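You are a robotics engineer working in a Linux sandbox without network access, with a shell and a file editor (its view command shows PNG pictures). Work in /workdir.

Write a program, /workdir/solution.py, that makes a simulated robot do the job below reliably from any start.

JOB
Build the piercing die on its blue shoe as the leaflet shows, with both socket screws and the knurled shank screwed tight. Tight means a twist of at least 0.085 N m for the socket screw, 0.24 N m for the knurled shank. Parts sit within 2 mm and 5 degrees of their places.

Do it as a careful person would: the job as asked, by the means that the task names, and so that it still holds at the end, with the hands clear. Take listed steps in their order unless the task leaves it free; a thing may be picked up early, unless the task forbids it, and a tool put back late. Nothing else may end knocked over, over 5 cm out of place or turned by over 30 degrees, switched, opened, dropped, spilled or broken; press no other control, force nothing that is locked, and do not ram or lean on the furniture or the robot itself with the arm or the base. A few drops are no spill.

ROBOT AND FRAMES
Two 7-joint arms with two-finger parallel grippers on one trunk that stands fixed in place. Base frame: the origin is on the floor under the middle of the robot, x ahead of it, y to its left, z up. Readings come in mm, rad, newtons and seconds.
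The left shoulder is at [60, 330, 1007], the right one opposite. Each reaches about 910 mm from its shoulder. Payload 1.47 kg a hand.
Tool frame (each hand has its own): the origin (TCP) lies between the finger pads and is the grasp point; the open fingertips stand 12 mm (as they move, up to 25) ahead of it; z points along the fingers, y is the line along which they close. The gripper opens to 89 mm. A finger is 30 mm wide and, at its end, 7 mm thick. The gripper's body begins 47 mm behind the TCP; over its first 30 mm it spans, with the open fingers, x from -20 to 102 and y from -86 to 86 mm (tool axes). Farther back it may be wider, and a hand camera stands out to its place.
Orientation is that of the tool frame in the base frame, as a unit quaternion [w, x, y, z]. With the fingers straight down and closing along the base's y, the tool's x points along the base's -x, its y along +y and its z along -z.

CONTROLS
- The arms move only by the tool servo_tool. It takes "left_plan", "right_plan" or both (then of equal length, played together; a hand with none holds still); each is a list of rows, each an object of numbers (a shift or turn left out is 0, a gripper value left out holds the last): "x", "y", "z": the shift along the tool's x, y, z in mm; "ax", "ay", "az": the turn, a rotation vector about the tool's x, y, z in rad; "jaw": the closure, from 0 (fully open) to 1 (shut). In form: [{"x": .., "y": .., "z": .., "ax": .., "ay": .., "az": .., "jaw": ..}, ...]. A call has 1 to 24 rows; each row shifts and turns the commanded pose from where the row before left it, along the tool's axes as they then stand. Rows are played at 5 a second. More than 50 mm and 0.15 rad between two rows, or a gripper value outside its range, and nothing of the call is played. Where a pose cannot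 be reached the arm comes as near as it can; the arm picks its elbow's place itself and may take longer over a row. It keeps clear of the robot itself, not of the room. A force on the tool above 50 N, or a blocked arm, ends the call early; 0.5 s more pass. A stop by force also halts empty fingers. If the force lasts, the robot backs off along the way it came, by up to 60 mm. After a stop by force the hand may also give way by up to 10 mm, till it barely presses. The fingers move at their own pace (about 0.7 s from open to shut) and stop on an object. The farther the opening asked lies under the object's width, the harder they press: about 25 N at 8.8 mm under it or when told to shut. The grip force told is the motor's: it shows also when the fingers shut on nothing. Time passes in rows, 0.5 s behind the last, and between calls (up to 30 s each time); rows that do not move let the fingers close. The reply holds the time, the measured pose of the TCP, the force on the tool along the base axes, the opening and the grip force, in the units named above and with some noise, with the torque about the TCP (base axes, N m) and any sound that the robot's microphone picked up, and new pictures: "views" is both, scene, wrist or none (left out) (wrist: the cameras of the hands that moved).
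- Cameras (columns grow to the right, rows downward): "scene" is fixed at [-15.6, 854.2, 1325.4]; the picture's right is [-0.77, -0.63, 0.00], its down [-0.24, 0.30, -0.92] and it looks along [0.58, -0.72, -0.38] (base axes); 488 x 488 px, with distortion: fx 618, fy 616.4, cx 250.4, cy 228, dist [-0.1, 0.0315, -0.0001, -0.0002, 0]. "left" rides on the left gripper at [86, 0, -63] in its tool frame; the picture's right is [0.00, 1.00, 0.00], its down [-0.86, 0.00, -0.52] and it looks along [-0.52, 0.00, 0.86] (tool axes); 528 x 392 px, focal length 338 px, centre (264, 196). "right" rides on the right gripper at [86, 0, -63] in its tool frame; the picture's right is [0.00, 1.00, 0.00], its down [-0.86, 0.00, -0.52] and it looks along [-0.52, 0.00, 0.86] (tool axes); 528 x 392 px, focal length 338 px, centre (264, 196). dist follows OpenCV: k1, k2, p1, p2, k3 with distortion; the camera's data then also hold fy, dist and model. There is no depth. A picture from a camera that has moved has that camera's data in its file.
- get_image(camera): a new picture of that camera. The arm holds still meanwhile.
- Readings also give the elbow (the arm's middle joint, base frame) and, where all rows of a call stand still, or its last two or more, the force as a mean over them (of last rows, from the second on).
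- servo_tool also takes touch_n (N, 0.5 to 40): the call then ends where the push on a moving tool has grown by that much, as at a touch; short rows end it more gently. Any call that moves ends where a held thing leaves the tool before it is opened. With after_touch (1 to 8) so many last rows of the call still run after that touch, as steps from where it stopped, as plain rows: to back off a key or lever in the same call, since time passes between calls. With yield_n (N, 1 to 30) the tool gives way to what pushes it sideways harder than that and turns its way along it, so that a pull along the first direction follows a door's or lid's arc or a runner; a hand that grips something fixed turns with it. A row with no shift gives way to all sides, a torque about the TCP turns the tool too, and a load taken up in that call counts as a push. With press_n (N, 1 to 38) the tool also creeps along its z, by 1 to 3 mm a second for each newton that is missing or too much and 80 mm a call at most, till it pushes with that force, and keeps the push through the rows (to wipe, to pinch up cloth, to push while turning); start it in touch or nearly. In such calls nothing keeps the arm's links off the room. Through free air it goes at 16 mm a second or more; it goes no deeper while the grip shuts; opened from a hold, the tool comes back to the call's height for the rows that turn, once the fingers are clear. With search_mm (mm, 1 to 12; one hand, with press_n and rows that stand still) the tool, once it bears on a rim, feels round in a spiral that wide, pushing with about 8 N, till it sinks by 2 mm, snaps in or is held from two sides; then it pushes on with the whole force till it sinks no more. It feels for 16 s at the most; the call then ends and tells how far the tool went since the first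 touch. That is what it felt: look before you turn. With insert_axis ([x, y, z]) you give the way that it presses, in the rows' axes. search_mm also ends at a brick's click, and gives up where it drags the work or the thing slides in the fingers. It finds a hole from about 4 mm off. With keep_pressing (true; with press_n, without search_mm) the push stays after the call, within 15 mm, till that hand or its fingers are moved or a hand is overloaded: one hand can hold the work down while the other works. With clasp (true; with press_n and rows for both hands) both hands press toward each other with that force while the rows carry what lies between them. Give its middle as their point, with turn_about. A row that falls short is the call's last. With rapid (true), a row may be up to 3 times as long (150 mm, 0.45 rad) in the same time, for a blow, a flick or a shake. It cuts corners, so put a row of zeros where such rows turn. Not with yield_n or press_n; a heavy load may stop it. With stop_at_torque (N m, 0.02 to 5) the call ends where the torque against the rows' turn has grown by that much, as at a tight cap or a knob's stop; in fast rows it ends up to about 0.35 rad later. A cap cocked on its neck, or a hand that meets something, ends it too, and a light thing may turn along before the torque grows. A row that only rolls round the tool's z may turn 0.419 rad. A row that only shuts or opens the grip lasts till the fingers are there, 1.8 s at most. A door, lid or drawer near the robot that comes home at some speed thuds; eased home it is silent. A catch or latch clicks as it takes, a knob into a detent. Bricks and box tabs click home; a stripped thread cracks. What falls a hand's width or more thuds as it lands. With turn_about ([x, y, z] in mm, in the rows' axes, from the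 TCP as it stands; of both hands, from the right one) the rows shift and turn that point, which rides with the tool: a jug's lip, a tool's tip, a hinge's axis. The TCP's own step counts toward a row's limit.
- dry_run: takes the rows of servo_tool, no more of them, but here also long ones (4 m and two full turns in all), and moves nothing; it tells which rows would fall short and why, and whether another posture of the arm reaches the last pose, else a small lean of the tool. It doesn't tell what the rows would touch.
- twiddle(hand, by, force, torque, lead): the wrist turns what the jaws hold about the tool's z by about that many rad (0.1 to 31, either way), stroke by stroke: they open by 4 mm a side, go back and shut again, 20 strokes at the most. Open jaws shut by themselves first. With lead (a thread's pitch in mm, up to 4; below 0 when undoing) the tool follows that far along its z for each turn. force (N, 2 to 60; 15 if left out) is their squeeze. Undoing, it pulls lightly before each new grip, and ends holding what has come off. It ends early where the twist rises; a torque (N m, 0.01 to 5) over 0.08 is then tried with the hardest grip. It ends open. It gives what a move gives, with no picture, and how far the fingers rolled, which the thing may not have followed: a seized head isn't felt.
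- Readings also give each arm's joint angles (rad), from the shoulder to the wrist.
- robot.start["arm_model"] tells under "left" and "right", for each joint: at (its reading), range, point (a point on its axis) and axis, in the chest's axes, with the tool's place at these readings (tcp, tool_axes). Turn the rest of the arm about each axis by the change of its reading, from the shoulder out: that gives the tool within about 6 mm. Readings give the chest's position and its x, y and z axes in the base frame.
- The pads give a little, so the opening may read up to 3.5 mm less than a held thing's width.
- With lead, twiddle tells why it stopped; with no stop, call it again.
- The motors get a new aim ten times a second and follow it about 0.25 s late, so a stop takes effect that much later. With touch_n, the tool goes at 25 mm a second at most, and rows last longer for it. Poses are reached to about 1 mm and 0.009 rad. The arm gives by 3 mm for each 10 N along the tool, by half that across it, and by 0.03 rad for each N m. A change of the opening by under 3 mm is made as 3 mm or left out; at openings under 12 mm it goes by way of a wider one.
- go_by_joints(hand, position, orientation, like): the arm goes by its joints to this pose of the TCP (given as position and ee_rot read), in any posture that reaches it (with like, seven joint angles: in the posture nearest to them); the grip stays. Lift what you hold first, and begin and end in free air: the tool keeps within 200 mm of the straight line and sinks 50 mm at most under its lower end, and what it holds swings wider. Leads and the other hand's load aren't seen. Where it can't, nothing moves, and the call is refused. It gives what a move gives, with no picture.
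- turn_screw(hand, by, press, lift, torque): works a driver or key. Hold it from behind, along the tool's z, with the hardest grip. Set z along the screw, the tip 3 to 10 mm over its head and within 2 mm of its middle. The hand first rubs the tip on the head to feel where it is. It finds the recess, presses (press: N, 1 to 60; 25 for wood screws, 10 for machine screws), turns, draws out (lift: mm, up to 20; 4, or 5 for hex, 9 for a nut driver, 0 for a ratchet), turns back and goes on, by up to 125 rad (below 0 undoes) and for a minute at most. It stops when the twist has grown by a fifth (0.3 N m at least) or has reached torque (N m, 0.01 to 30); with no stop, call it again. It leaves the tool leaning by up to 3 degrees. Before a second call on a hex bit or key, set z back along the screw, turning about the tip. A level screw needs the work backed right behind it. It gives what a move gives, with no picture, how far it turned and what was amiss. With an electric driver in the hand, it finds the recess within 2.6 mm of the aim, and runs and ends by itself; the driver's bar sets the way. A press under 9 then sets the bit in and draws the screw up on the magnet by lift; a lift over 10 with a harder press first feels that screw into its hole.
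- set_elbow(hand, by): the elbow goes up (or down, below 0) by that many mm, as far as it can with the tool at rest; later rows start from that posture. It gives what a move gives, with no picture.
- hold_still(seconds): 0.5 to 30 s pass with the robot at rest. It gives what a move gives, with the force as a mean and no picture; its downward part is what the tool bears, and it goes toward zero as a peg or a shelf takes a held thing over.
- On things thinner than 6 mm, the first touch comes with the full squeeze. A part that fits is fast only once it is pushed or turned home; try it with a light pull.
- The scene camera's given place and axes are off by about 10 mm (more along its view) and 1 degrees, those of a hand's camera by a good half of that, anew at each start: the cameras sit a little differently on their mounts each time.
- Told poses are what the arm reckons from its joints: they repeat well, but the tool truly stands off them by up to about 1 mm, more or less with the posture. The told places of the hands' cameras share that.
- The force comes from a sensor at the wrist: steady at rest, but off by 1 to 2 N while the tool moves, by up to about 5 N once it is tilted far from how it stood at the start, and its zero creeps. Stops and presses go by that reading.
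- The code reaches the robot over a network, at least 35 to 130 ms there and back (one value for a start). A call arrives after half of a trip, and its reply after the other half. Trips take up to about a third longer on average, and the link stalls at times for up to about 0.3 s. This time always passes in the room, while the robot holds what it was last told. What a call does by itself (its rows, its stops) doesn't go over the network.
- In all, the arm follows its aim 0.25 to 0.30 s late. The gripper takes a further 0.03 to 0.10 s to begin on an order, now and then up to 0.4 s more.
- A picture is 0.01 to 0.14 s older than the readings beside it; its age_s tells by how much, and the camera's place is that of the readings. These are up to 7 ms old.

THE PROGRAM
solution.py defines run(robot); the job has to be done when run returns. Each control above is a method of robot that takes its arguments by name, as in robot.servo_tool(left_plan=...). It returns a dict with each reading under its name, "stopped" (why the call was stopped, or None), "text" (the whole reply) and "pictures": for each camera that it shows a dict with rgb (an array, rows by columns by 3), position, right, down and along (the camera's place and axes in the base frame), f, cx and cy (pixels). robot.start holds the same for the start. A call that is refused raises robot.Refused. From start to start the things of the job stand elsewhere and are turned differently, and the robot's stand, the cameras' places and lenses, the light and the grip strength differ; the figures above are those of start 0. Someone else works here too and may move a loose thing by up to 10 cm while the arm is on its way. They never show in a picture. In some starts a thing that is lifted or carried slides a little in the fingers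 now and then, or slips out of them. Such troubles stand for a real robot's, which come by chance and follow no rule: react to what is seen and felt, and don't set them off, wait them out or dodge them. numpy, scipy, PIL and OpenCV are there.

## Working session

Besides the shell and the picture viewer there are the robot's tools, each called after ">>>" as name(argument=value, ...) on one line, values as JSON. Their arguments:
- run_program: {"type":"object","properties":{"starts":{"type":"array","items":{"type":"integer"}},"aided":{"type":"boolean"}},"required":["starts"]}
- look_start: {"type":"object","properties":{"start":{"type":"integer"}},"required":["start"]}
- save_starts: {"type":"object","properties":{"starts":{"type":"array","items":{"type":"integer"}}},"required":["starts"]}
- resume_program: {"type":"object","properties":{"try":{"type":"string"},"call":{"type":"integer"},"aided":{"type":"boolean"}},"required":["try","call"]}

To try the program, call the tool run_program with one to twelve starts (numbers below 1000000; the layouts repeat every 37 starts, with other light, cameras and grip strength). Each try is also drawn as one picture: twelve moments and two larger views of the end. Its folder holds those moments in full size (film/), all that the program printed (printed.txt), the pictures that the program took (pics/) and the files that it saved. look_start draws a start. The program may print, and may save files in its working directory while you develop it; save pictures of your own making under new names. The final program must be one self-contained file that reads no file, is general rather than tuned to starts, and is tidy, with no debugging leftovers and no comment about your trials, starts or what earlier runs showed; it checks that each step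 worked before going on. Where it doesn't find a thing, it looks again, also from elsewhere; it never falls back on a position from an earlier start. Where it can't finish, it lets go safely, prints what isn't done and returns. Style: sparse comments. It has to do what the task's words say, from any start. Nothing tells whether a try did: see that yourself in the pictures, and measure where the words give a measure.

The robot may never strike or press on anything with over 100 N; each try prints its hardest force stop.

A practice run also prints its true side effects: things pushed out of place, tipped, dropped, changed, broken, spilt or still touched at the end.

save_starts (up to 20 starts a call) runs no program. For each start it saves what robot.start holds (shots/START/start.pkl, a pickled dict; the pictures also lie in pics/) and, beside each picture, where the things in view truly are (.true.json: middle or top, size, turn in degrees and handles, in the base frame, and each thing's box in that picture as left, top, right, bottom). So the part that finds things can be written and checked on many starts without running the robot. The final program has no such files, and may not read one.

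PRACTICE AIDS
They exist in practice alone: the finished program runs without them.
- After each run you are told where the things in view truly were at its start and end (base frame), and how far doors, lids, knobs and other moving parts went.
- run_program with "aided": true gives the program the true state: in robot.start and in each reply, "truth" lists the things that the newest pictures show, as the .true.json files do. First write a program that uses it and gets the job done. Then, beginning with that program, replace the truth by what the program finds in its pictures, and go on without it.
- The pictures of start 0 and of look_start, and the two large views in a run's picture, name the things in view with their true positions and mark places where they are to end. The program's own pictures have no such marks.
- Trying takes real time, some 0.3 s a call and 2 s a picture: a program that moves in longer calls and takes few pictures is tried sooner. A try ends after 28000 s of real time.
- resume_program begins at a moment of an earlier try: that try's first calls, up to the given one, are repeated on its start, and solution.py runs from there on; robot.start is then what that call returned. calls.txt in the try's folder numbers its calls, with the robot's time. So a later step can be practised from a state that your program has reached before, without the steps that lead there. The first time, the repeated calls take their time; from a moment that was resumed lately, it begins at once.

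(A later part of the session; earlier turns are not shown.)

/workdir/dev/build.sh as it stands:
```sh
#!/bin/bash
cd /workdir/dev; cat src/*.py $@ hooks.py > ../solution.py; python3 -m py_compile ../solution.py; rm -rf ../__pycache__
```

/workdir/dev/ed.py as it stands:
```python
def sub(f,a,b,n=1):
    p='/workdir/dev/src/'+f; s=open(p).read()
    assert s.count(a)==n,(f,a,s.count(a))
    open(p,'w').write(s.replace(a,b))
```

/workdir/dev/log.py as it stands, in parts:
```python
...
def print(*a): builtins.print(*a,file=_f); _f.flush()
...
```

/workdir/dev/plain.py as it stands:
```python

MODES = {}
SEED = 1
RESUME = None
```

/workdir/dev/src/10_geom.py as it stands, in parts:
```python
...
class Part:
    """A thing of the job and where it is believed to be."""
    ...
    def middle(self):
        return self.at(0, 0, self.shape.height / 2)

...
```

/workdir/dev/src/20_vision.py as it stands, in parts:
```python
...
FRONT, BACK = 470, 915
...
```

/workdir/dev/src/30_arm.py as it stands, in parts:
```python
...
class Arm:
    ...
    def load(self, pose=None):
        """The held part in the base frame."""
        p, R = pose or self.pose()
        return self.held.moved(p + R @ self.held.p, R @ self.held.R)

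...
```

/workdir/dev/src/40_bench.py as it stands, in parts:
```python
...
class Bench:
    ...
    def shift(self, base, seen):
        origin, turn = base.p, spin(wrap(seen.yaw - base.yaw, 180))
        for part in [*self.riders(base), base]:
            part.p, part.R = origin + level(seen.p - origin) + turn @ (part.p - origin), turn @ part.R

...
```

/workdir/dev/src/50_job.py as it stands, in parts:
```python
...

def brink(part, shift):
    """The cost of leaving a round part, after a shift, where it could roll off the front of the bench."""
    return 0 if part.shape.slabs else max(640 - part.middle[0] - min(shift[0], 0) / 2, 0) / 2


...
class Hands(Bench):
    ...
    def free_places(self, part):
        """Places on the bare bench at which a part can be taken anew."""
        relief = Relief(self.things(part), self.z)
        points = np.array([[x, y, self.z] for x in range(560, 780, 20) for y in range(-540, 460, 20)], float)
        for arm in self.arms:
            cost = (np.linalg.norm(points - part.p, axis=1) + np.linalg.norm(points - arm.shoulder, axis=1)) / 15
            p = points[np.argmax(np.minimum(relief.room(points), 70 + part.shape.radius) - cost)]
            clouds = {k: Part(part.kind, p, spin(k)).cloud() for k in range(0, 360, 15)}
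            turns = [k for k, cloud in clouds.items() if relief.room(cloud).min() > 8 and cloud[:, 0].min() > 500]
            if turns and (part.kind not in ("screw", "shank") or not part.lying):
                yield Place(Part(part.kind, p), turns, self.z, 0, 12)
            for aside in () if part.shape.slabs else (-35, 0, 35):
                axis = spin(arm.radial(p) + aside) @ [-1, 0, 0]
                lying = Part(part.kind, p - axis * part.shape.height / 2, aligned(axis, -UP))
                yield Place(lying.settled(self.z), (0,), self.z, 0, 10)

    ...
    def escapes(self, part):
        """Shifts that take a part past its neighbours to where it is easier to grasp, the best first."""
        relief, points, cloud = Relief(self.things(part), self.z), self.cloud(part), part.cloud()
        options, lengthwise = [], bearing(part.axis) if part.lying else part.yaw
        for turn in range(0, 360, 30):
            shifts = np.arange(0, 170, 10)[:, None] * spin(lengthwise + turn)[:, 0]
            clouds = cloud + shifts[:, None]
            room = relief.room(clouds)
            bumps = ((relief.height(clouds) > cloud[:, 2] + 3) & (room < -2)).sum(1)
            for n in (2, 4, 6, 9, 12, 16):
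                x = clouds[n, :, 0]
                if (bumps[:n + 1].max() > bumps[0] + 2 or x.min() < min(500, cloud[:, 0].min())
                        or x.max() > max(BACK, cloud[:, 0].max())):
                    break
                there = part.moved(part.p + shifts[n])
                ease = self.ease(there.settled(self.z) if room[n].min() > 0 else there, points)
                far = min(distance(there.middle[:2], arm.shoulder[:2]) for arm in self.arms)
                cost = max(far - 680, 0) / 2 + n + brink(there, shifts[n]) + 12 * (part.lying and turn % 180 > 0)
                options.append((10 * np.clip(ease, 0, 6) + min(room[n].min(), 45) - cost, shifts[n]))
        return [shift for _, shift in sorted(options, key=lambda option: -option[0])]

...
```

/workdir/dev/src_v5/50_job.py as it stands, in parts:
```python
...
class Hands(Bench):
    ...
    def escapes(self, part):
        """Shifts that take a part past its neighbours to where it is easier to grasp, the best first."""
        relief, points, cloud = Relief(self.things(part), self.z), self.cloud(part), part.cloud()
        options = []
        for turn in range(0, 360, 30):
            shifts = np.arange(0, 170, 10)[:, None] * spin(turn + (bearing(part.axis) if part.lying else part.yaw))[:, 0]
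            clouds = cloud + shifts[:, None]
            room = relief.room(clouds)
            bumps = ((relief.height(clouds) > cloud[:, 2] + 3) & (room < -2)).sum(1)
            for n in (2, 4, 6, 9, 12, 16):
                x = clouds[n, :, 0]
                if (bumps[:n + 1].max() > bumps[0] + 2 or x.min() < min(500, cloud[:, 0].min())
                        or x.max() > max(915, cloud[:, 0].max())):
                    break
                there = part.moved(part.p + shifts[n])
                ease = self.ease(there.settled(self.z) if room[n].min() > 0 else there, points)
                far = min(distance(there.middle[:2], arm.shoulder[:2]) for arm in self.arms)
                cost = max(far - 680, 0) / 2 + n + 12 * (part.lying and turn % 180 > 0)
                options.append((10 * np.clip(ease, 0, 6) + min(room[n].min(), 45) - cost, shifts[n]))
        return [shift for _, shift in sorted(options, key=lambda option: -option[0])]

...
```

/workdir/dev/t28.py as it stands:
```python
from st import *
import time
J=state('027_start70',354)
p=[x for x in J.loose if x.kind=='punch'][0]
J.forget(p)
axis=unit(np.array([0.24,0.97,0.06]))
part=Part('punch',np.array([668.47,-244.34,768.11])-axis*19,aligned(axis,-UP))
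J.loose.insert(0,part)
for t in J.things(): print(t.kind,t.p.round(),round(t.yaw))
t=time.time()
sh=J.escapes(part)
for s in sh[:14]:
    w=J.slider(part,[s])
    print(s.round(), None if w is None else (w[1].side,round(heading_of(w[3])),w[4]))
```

```bash
cd /workdir; ls pics | head -50; ls runs | head -40; ls runs/001*/ runs/002*/ 2>/dev/null | head -60; ls *.md *.txt 2>/dev/null
```

```text
a.png
b.png
m0.png
m1.png
m2.png
003_start0
004_start0
005_start0
006_start0
006_start1
006_start11
006_start2
006_start21
006_start3
006_start4
006_start5
006_start6
006_start7
006_start8
006_start9
007_start13
007_start16
007_start19
007_start27
007_start28
007_start34
007_start5
007_start6
008_start0
008_start13
008_start16
008_start5
009_start0
009_start1
009_start2
009_start3
010_start0
010_start11
010_start12
010_start17
010_start2
010_start21
010_start29
010_start3
010_start4
```

```bash
cd /workdir; find . -name "*.png" -not -path "./shots/*" -not -name film.png | head -40; find . -name rec.pkl | head; ls runs/003_start0 runs/004_start0 runs/005_start0; du -sh .; sed -n 1,60p runs/003_start0/solution.py | head -80; grep -il leaflet -r dev runs/00[345]* | head
```

```text
./pics/m2.png
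./pics/m0.png
./pics/a.png
./pics/m1.png
./pics/b.png
./start0/pics/000_scene.png
./start0/pics/000_left.png
./start0/pics/000_right.png
./runs/015_start0/rec.pkl
./runs/014_start3/rec.pkl
./runs/010_start5/rec.pkl
./runs/016_start6/rec.pkl
./runs/009_start3/rec.pkl
./runs/016_start4/rec.pkl
./runs/014_start1/rec.pkl
./runs/025_start59/rec.pkl
./runs/021_start5/rec.pkl
./runs/010_start4/rec.pkl
runs/003_start0:
calls.txt
film.png
printed.txt
shots.pkl
solution.py

runs/004_start0:
calls.txt
film.png
printed.txt
shots.pkl
solution.py

runs/005_start0:
calls.txt
film.png
printed.txt
shots.pkl
solution.py
1.2G	.
import numpy as np, pickle, math
from scipy.spatial.transform import Rotation as Rot

def q2R(q): return Rot.from_quat([q[1],q[2],q[3],q[0]]).as_matrix()
def Rz(a): return Rot.from_rotvec([0,0,a]).as_matrix()
DOWN=np.diag([-1.,1,-1])
def down(yaw=0.,pitch=0.):
    return Rz(math.radians(yaw))@DOWN@Rot.from_rotvec([0,math.radians(pitch),0]).as_matrix()
class R:
    def __init__(s,robot):
        s.r=robot; s.last=robot.start; s.shots=[]
    def pose(s,h): return np.array(s.last[h+'_position']),q2R(s.last[h+'_ee_rot'])
    def rows(s,h,p,Rm,step=45,turn=0.14):
        p0,R0=s.pose(h); p=np.array(p,float)
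        rv=Rot.from_matrix(R0.T@Rm).as_rotvec()
        n=max(1,int(np.ceil(max(np.linalg.norm(p-p0)/step,np.linalg.norm(rv)/turn))))
        out=[]
        for i in range(n):
            Ri=R0@Rot.from_rotvec(rv*i/n).as_matrix()
            d=Ri.T@(p-p0)/n
            out.append(dict(x=d[0],y=d[1],z=d[2],ax=rv[0]/n,ay=rv[1]/n,az=rv[2]/n))
        return [{k:float(v) for k,v in r.items()} for r in out]
    def go(s,h,p,Rm,**kw):
        rows=s.rows(h,p,Rm)
        while rows:
            s.last=s.r.servo_tool(**{h+'_plan':rows[:24]},**kw); rows=rows[24:]
        pp,RR=s.pose(h)
        print('go',h,np.round(p,1),'err',np.round(pp-p,2),np.round(Rot.from_matrix(RR@Rm.T).as_rotvec(),4),s.last['stopped'],s.last['t'],s.last[h+'_ft_force'])
    def shot(s,h,tag=''):
        r=s.r.get_image(camera=h)
        s.shots.append(dict(tag=tag,hand=h,pic=r['pictures'][h],reply={k:v for k,v in r.items() if k!='pictures'},last={k:v for k,v in s.last.items() if k!='pictures'}))
        return r
    def save(s): pickle.dump(s.shots,open('shots.pkl','wb'))
def run(robot):
    a=R(robot)
    print(robot.start.get('truth'))
    a.go('left',[450,300,1000],down())
    a.go('right',[720,-30,960],down()); r=a.shot('right'); print(r['text']); print(r.keys())
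    a.go('right',[850,-30,960],down(0,-35)); a.shot('right')
    a.go('right',[850,-30,960],down(0,35)); a.shot('right')
    for p in ([690,-30,860],[690,-30,800],[580,-290,820],[720,-280,920],[830,-160,860],[860,70,860]):
        a.go('right',p,down()); a.shot('right')
    a.go('right',[500,-300,1000],down())
    for p in ([720,190,950],[700,190,890],[600,185,890],[600,185,810]):
        a.go('left',p,down()); a.shot('left')
    a.save()
dev/src/70_job.py
dev/src/20_vision.py
dev/src_v4/70_job.py
dev/src_v8/70_job.py
dev/src_v8/20_vision.py
dev/src_v7/70_job.py
dev/src_v3/70_job.py
dev/src_v2/70_job.py
dev/src_v5/70_job.py
dev/src_v6/70_job.py
```

```bash
cd /workdir; python3 - <<'E'
import pickle,numpy as np,cv2
out=[]
for r in ('003_start0','004_start0','005_start0'):
    S=pickle.load(open(f'runs/{r}/shots.pkl','rb'))
    print(r,len(S),[ (s['hand'],np.round(s['pic']['position']).tolist(),np.round(s['pic']['along'],1).tolist()) for s in S][:12])
E
```

```text
003_start0 13 [('right', [603.0, -42.0, 1032.0], [0.5, 0.0, -0.9]), ('right', [690.0, -34.0, 987.0], [0.8, 0.0, -0.6]), ('right', [689.0, -34.0, 987.0], [0.8, 0.0, -0.6]), ('right', [605.0, -29.0, 924.0], [0.5, 0.0, -0.9]), ('right', [604.0, -28.0, 863.0], [0.5, -0.0, -0.9]), ('right', [495.0, -290.0, 884.0], [0.5, 0.0, -0.9]), ('right', [634.0, -280.0, 983.0], [0.5, -0.0, -0.9]), ('right', [678.0, -230.0, 959.0], [0.5, -0.0, -0.9]), ('right', [678.0, -228.0, 959.0], [0.5, -0.0, -0.9]), ('left', [634.0, 191.0, 1015.0], [0.5, 0.0, -0.9]), ('left', [614.0, 190.0, 952.0], [0.5, 0.0, -0.9]), ('left', [513.0, 185.0, 953.0], [0.5, 0.0, -0.9])]
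004_start0 22 [('left', [677.0, 78.0, 993.0], [0.9, -0.2, -0.3]), ('left', [756.0, 85.0, 967.0], [1.0, -0.3, 0.0]), ('left', [755.0, 86.0, 888.0], [1.0, -0.3, 0.0]), ('right', [754.0, -127.0, 968.0], [1.0, 0.2, 0.0]), ('right', [755.0, -128.0, 887.0], [1.0, 0.2, 0.0]), ('right', [696.0, -178.0, 843.0], [0.9, 0.2, -0.3]), ('right', [686.0, -177.0, 819.0], [1.0, 0.2, -0.2]), ('left', [459.0, 325.0, 1062.0], [0.2, -0.5, -0.9]), ('left', [459.0, 325.0, 1062.0], [0.2, -0.5, -0.9]), ('left', [459.0, 325.0, 1062.0], [0.2, -0.5, -0.9]), ('left', [459.0, 325.0, 1062.0], [0.2, -0.5, -0.9]), ('left', [459.0, 326.0, 1062.0], [0.2, -0.5, -0.9])]
005_start0 22 [('left', [741.0, 84.0, 1068.0], [-0.0, 0.0, -1.0]), ('left', [807.0, 58.0, 1008.0], [0.3, -0.1, -0.9]), ('left', [738.0, -17.0, 996.0], [-0.0, 0.0, -1.0]), ('left', [691.0, -69.0, 959.0], [-0.0, 0.0, -1.0]), ('left', [712.0, -22.0, 958.0], [-0.0, -0.0, -1.0]), ('left', [705.0, -37.0, 937.0], [0.2, -0.1, -1.0]), ('left', [751.0, -57.0, 913.0], [-0.3, 0.1, -1.0]), ('left', [738.0, -49.0, 908.0], [-0.0, 0.0, -1.0]), ('scene', [-16.0, 854.0, 1325.0], [0.6, -0.7, -0.4]), ('left', [739.0, -49.0, 908.0], [-0.0, 0.0, -1.0]), ('left', [739.0, -49.0, 908.0], [-0.0, 0.0, -1.0]), ('left', [739.0, -49.0, 908.0], [-0.0, 0.0, -1.0])]
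```

```bash
cd /workdir; python3 - <<'E'
import pickle,numpy as np,cv2
S=pickle.load(open('runs/004_start0/shots.pkl','rb'))
ims=[cv2.resize(np.asarray(S[i]['pic']['rgb'],np.uint8),None,fx=1.8,fy=1.8,interpolation=cv2.INTER_CUBIC) for i in (1,2,3,4)]
im=np.vstack([np.hstack(ims[:2]),np.hstack(ims[2:])])
cv2.imwrite('pics/a.png',im[...,::-1])
E
```

```text
(no output)
```

View /workdir/pics/a.png

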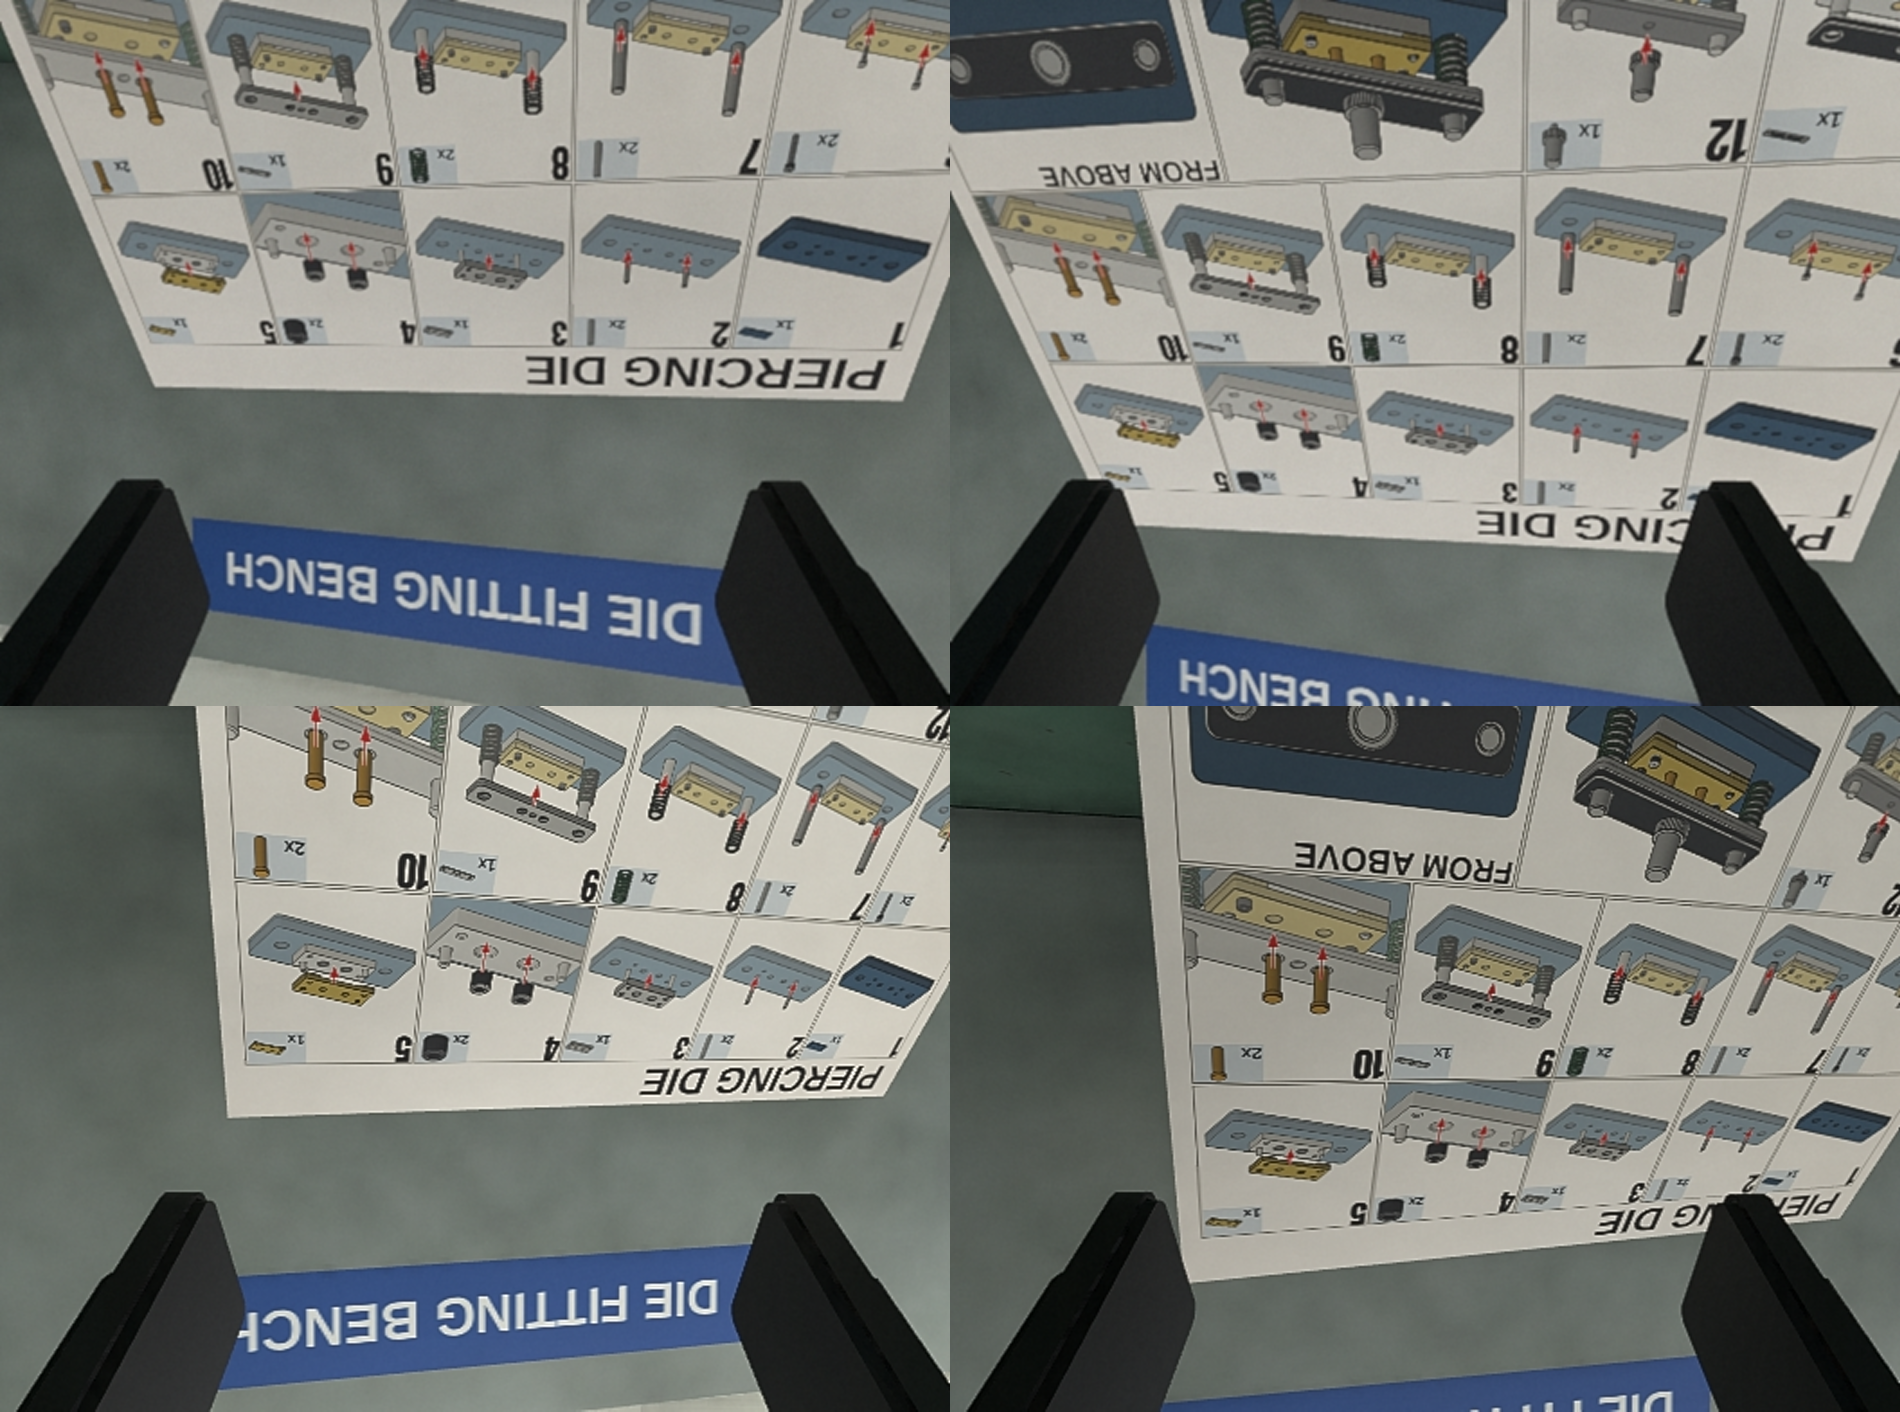

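```bash
cd /workdir/dev; python3 - <<'E'
from ed import sub
sub('50_job.py','''def brink(part, shift):
    """The cost of leaving a round part, after a shift, where it could roll off the front of the bench."""
    return 0 if part.shape.slabs else max(640 - part.middle[0] - min(shift[0], 0) / 2, 0) / 2
''','''def brink(part, x):
    """The cost of leaving a part at that x, if it could roll off the front of the bench."""
    return np.maximum(FRONT + 170 - x, 0) * (not part.shape.slabs)
''')
sub('50_job.py','''                cost = max(far - 680, 0) / 2 + n + brink(there, shifts[n]) + 12 * (part.lying and turn % 180 > 0)
''','''                cost = max(far - 680, 0) / 2 + n + 12 * (part.lying and turn % 180 > 0)
                cost += brink(part, there.middle[0] + min(shifts[n, 0], 0) / 2) / 2
''')
sub('50_job.py','''            cost = (np.linalg.norm(points - part.p, axis=1) + np.linalg.norm(points - arm.shoulder, axis=1)) / 15
''','''            cost = (np.linalg.norm(points - part.p, axis=1) + np.linalg.norm(points - arm.shoulder, axis=1)) / 15
            cost += brink(part, points[:, 0]) / 5
''')
E
python3 t28.py | tail -14; cat >> t28.py <<'E'
for k in ('punch','pillar','dowel'):
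  q=Part(k,part.p,part.R)
  for pl in J.free_places(q): print(k,pl.part.middle.round(),round(pl.part.lean))
E
python3 t28.py | tail -24; python3 t12.py "[26]" | tail -5
```

```text
[ -38. -155.    0.] ('right', 75, 6.5)
[-65.  62.   0.] ('right', 75, 6.5)
[14. 58.  0.] ('right', 75, 6.5)
[10. 39.  0.] ('right', 75, 6.5)
[-58.  14.   0.] ('right', 75, 6.5)
[-43.  42.   0.] ('right', 75, 6.5)
[42. 43.  0.] ('right', 75, 6.5)
[ -29. -116.    0.] ('right', 75, 6.5)
[-19.   5.   0.] None
[-86. -25.   0.] ('right', 75, 6.5)
[-11.  38.   0.] ('right', 75, 6.5)
[-14.  14.   0.] None
[-87.  22.   0.] ('right', 75, 6.5)
[-19.  -6.   0.] None
punch [ 580. -160.  758.] 0
punch [ 580. -160.  746.] 87
punch [ 580. -160.  746.] 87
punch [ 580. -160.  746.] 87
punch [ 640. -440.  758.] 0
punch [ 640. -440.  746.] 87
punch [ 640. -440.  746.] 87
punch [ 640. -440.  746.] 87
pillar [ 580. -160.  789.] 0
pillar [ 580. -160.  748.] 90
pillar [ 580. -160.  748.] 90
pillar [ 580. -160.  748.] 90
pillar [ 640. -440.  789.] 0
pillar [ 640. -440.  748.] 90
pillar [ 640. -440.  748.] 90
pillar [ 640. -440.  748.] 90
dowel [ 580. -180.  762.] 0
dowel [ 580. -180.  743.] 90
dowel [ 580. -180.  743.] 90
dowel [ 580. -180.  743.] 90
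dowel [ 640. -420.  762.] 0
dowel [ 640. -420.  743.] 90
dowel [ 640. -420.  743.] 90
dowel [ 640. -420.  743.] 90
   plan punch right 12 1 0.0 11.0 9.7
   plan backing plate right 20 58 0.0 10.4 10.4
   plan shank right 25 34 0.0 11.0 10.9
   strokes right 75.0 7
26 t=842 n=368 sw=2 cpu 21 ['PUSH backing plate']
```

```bash
cd /workdir/dev; cp -r src src_v9; ./build.sh plain.py
```

```text
(no output)
```

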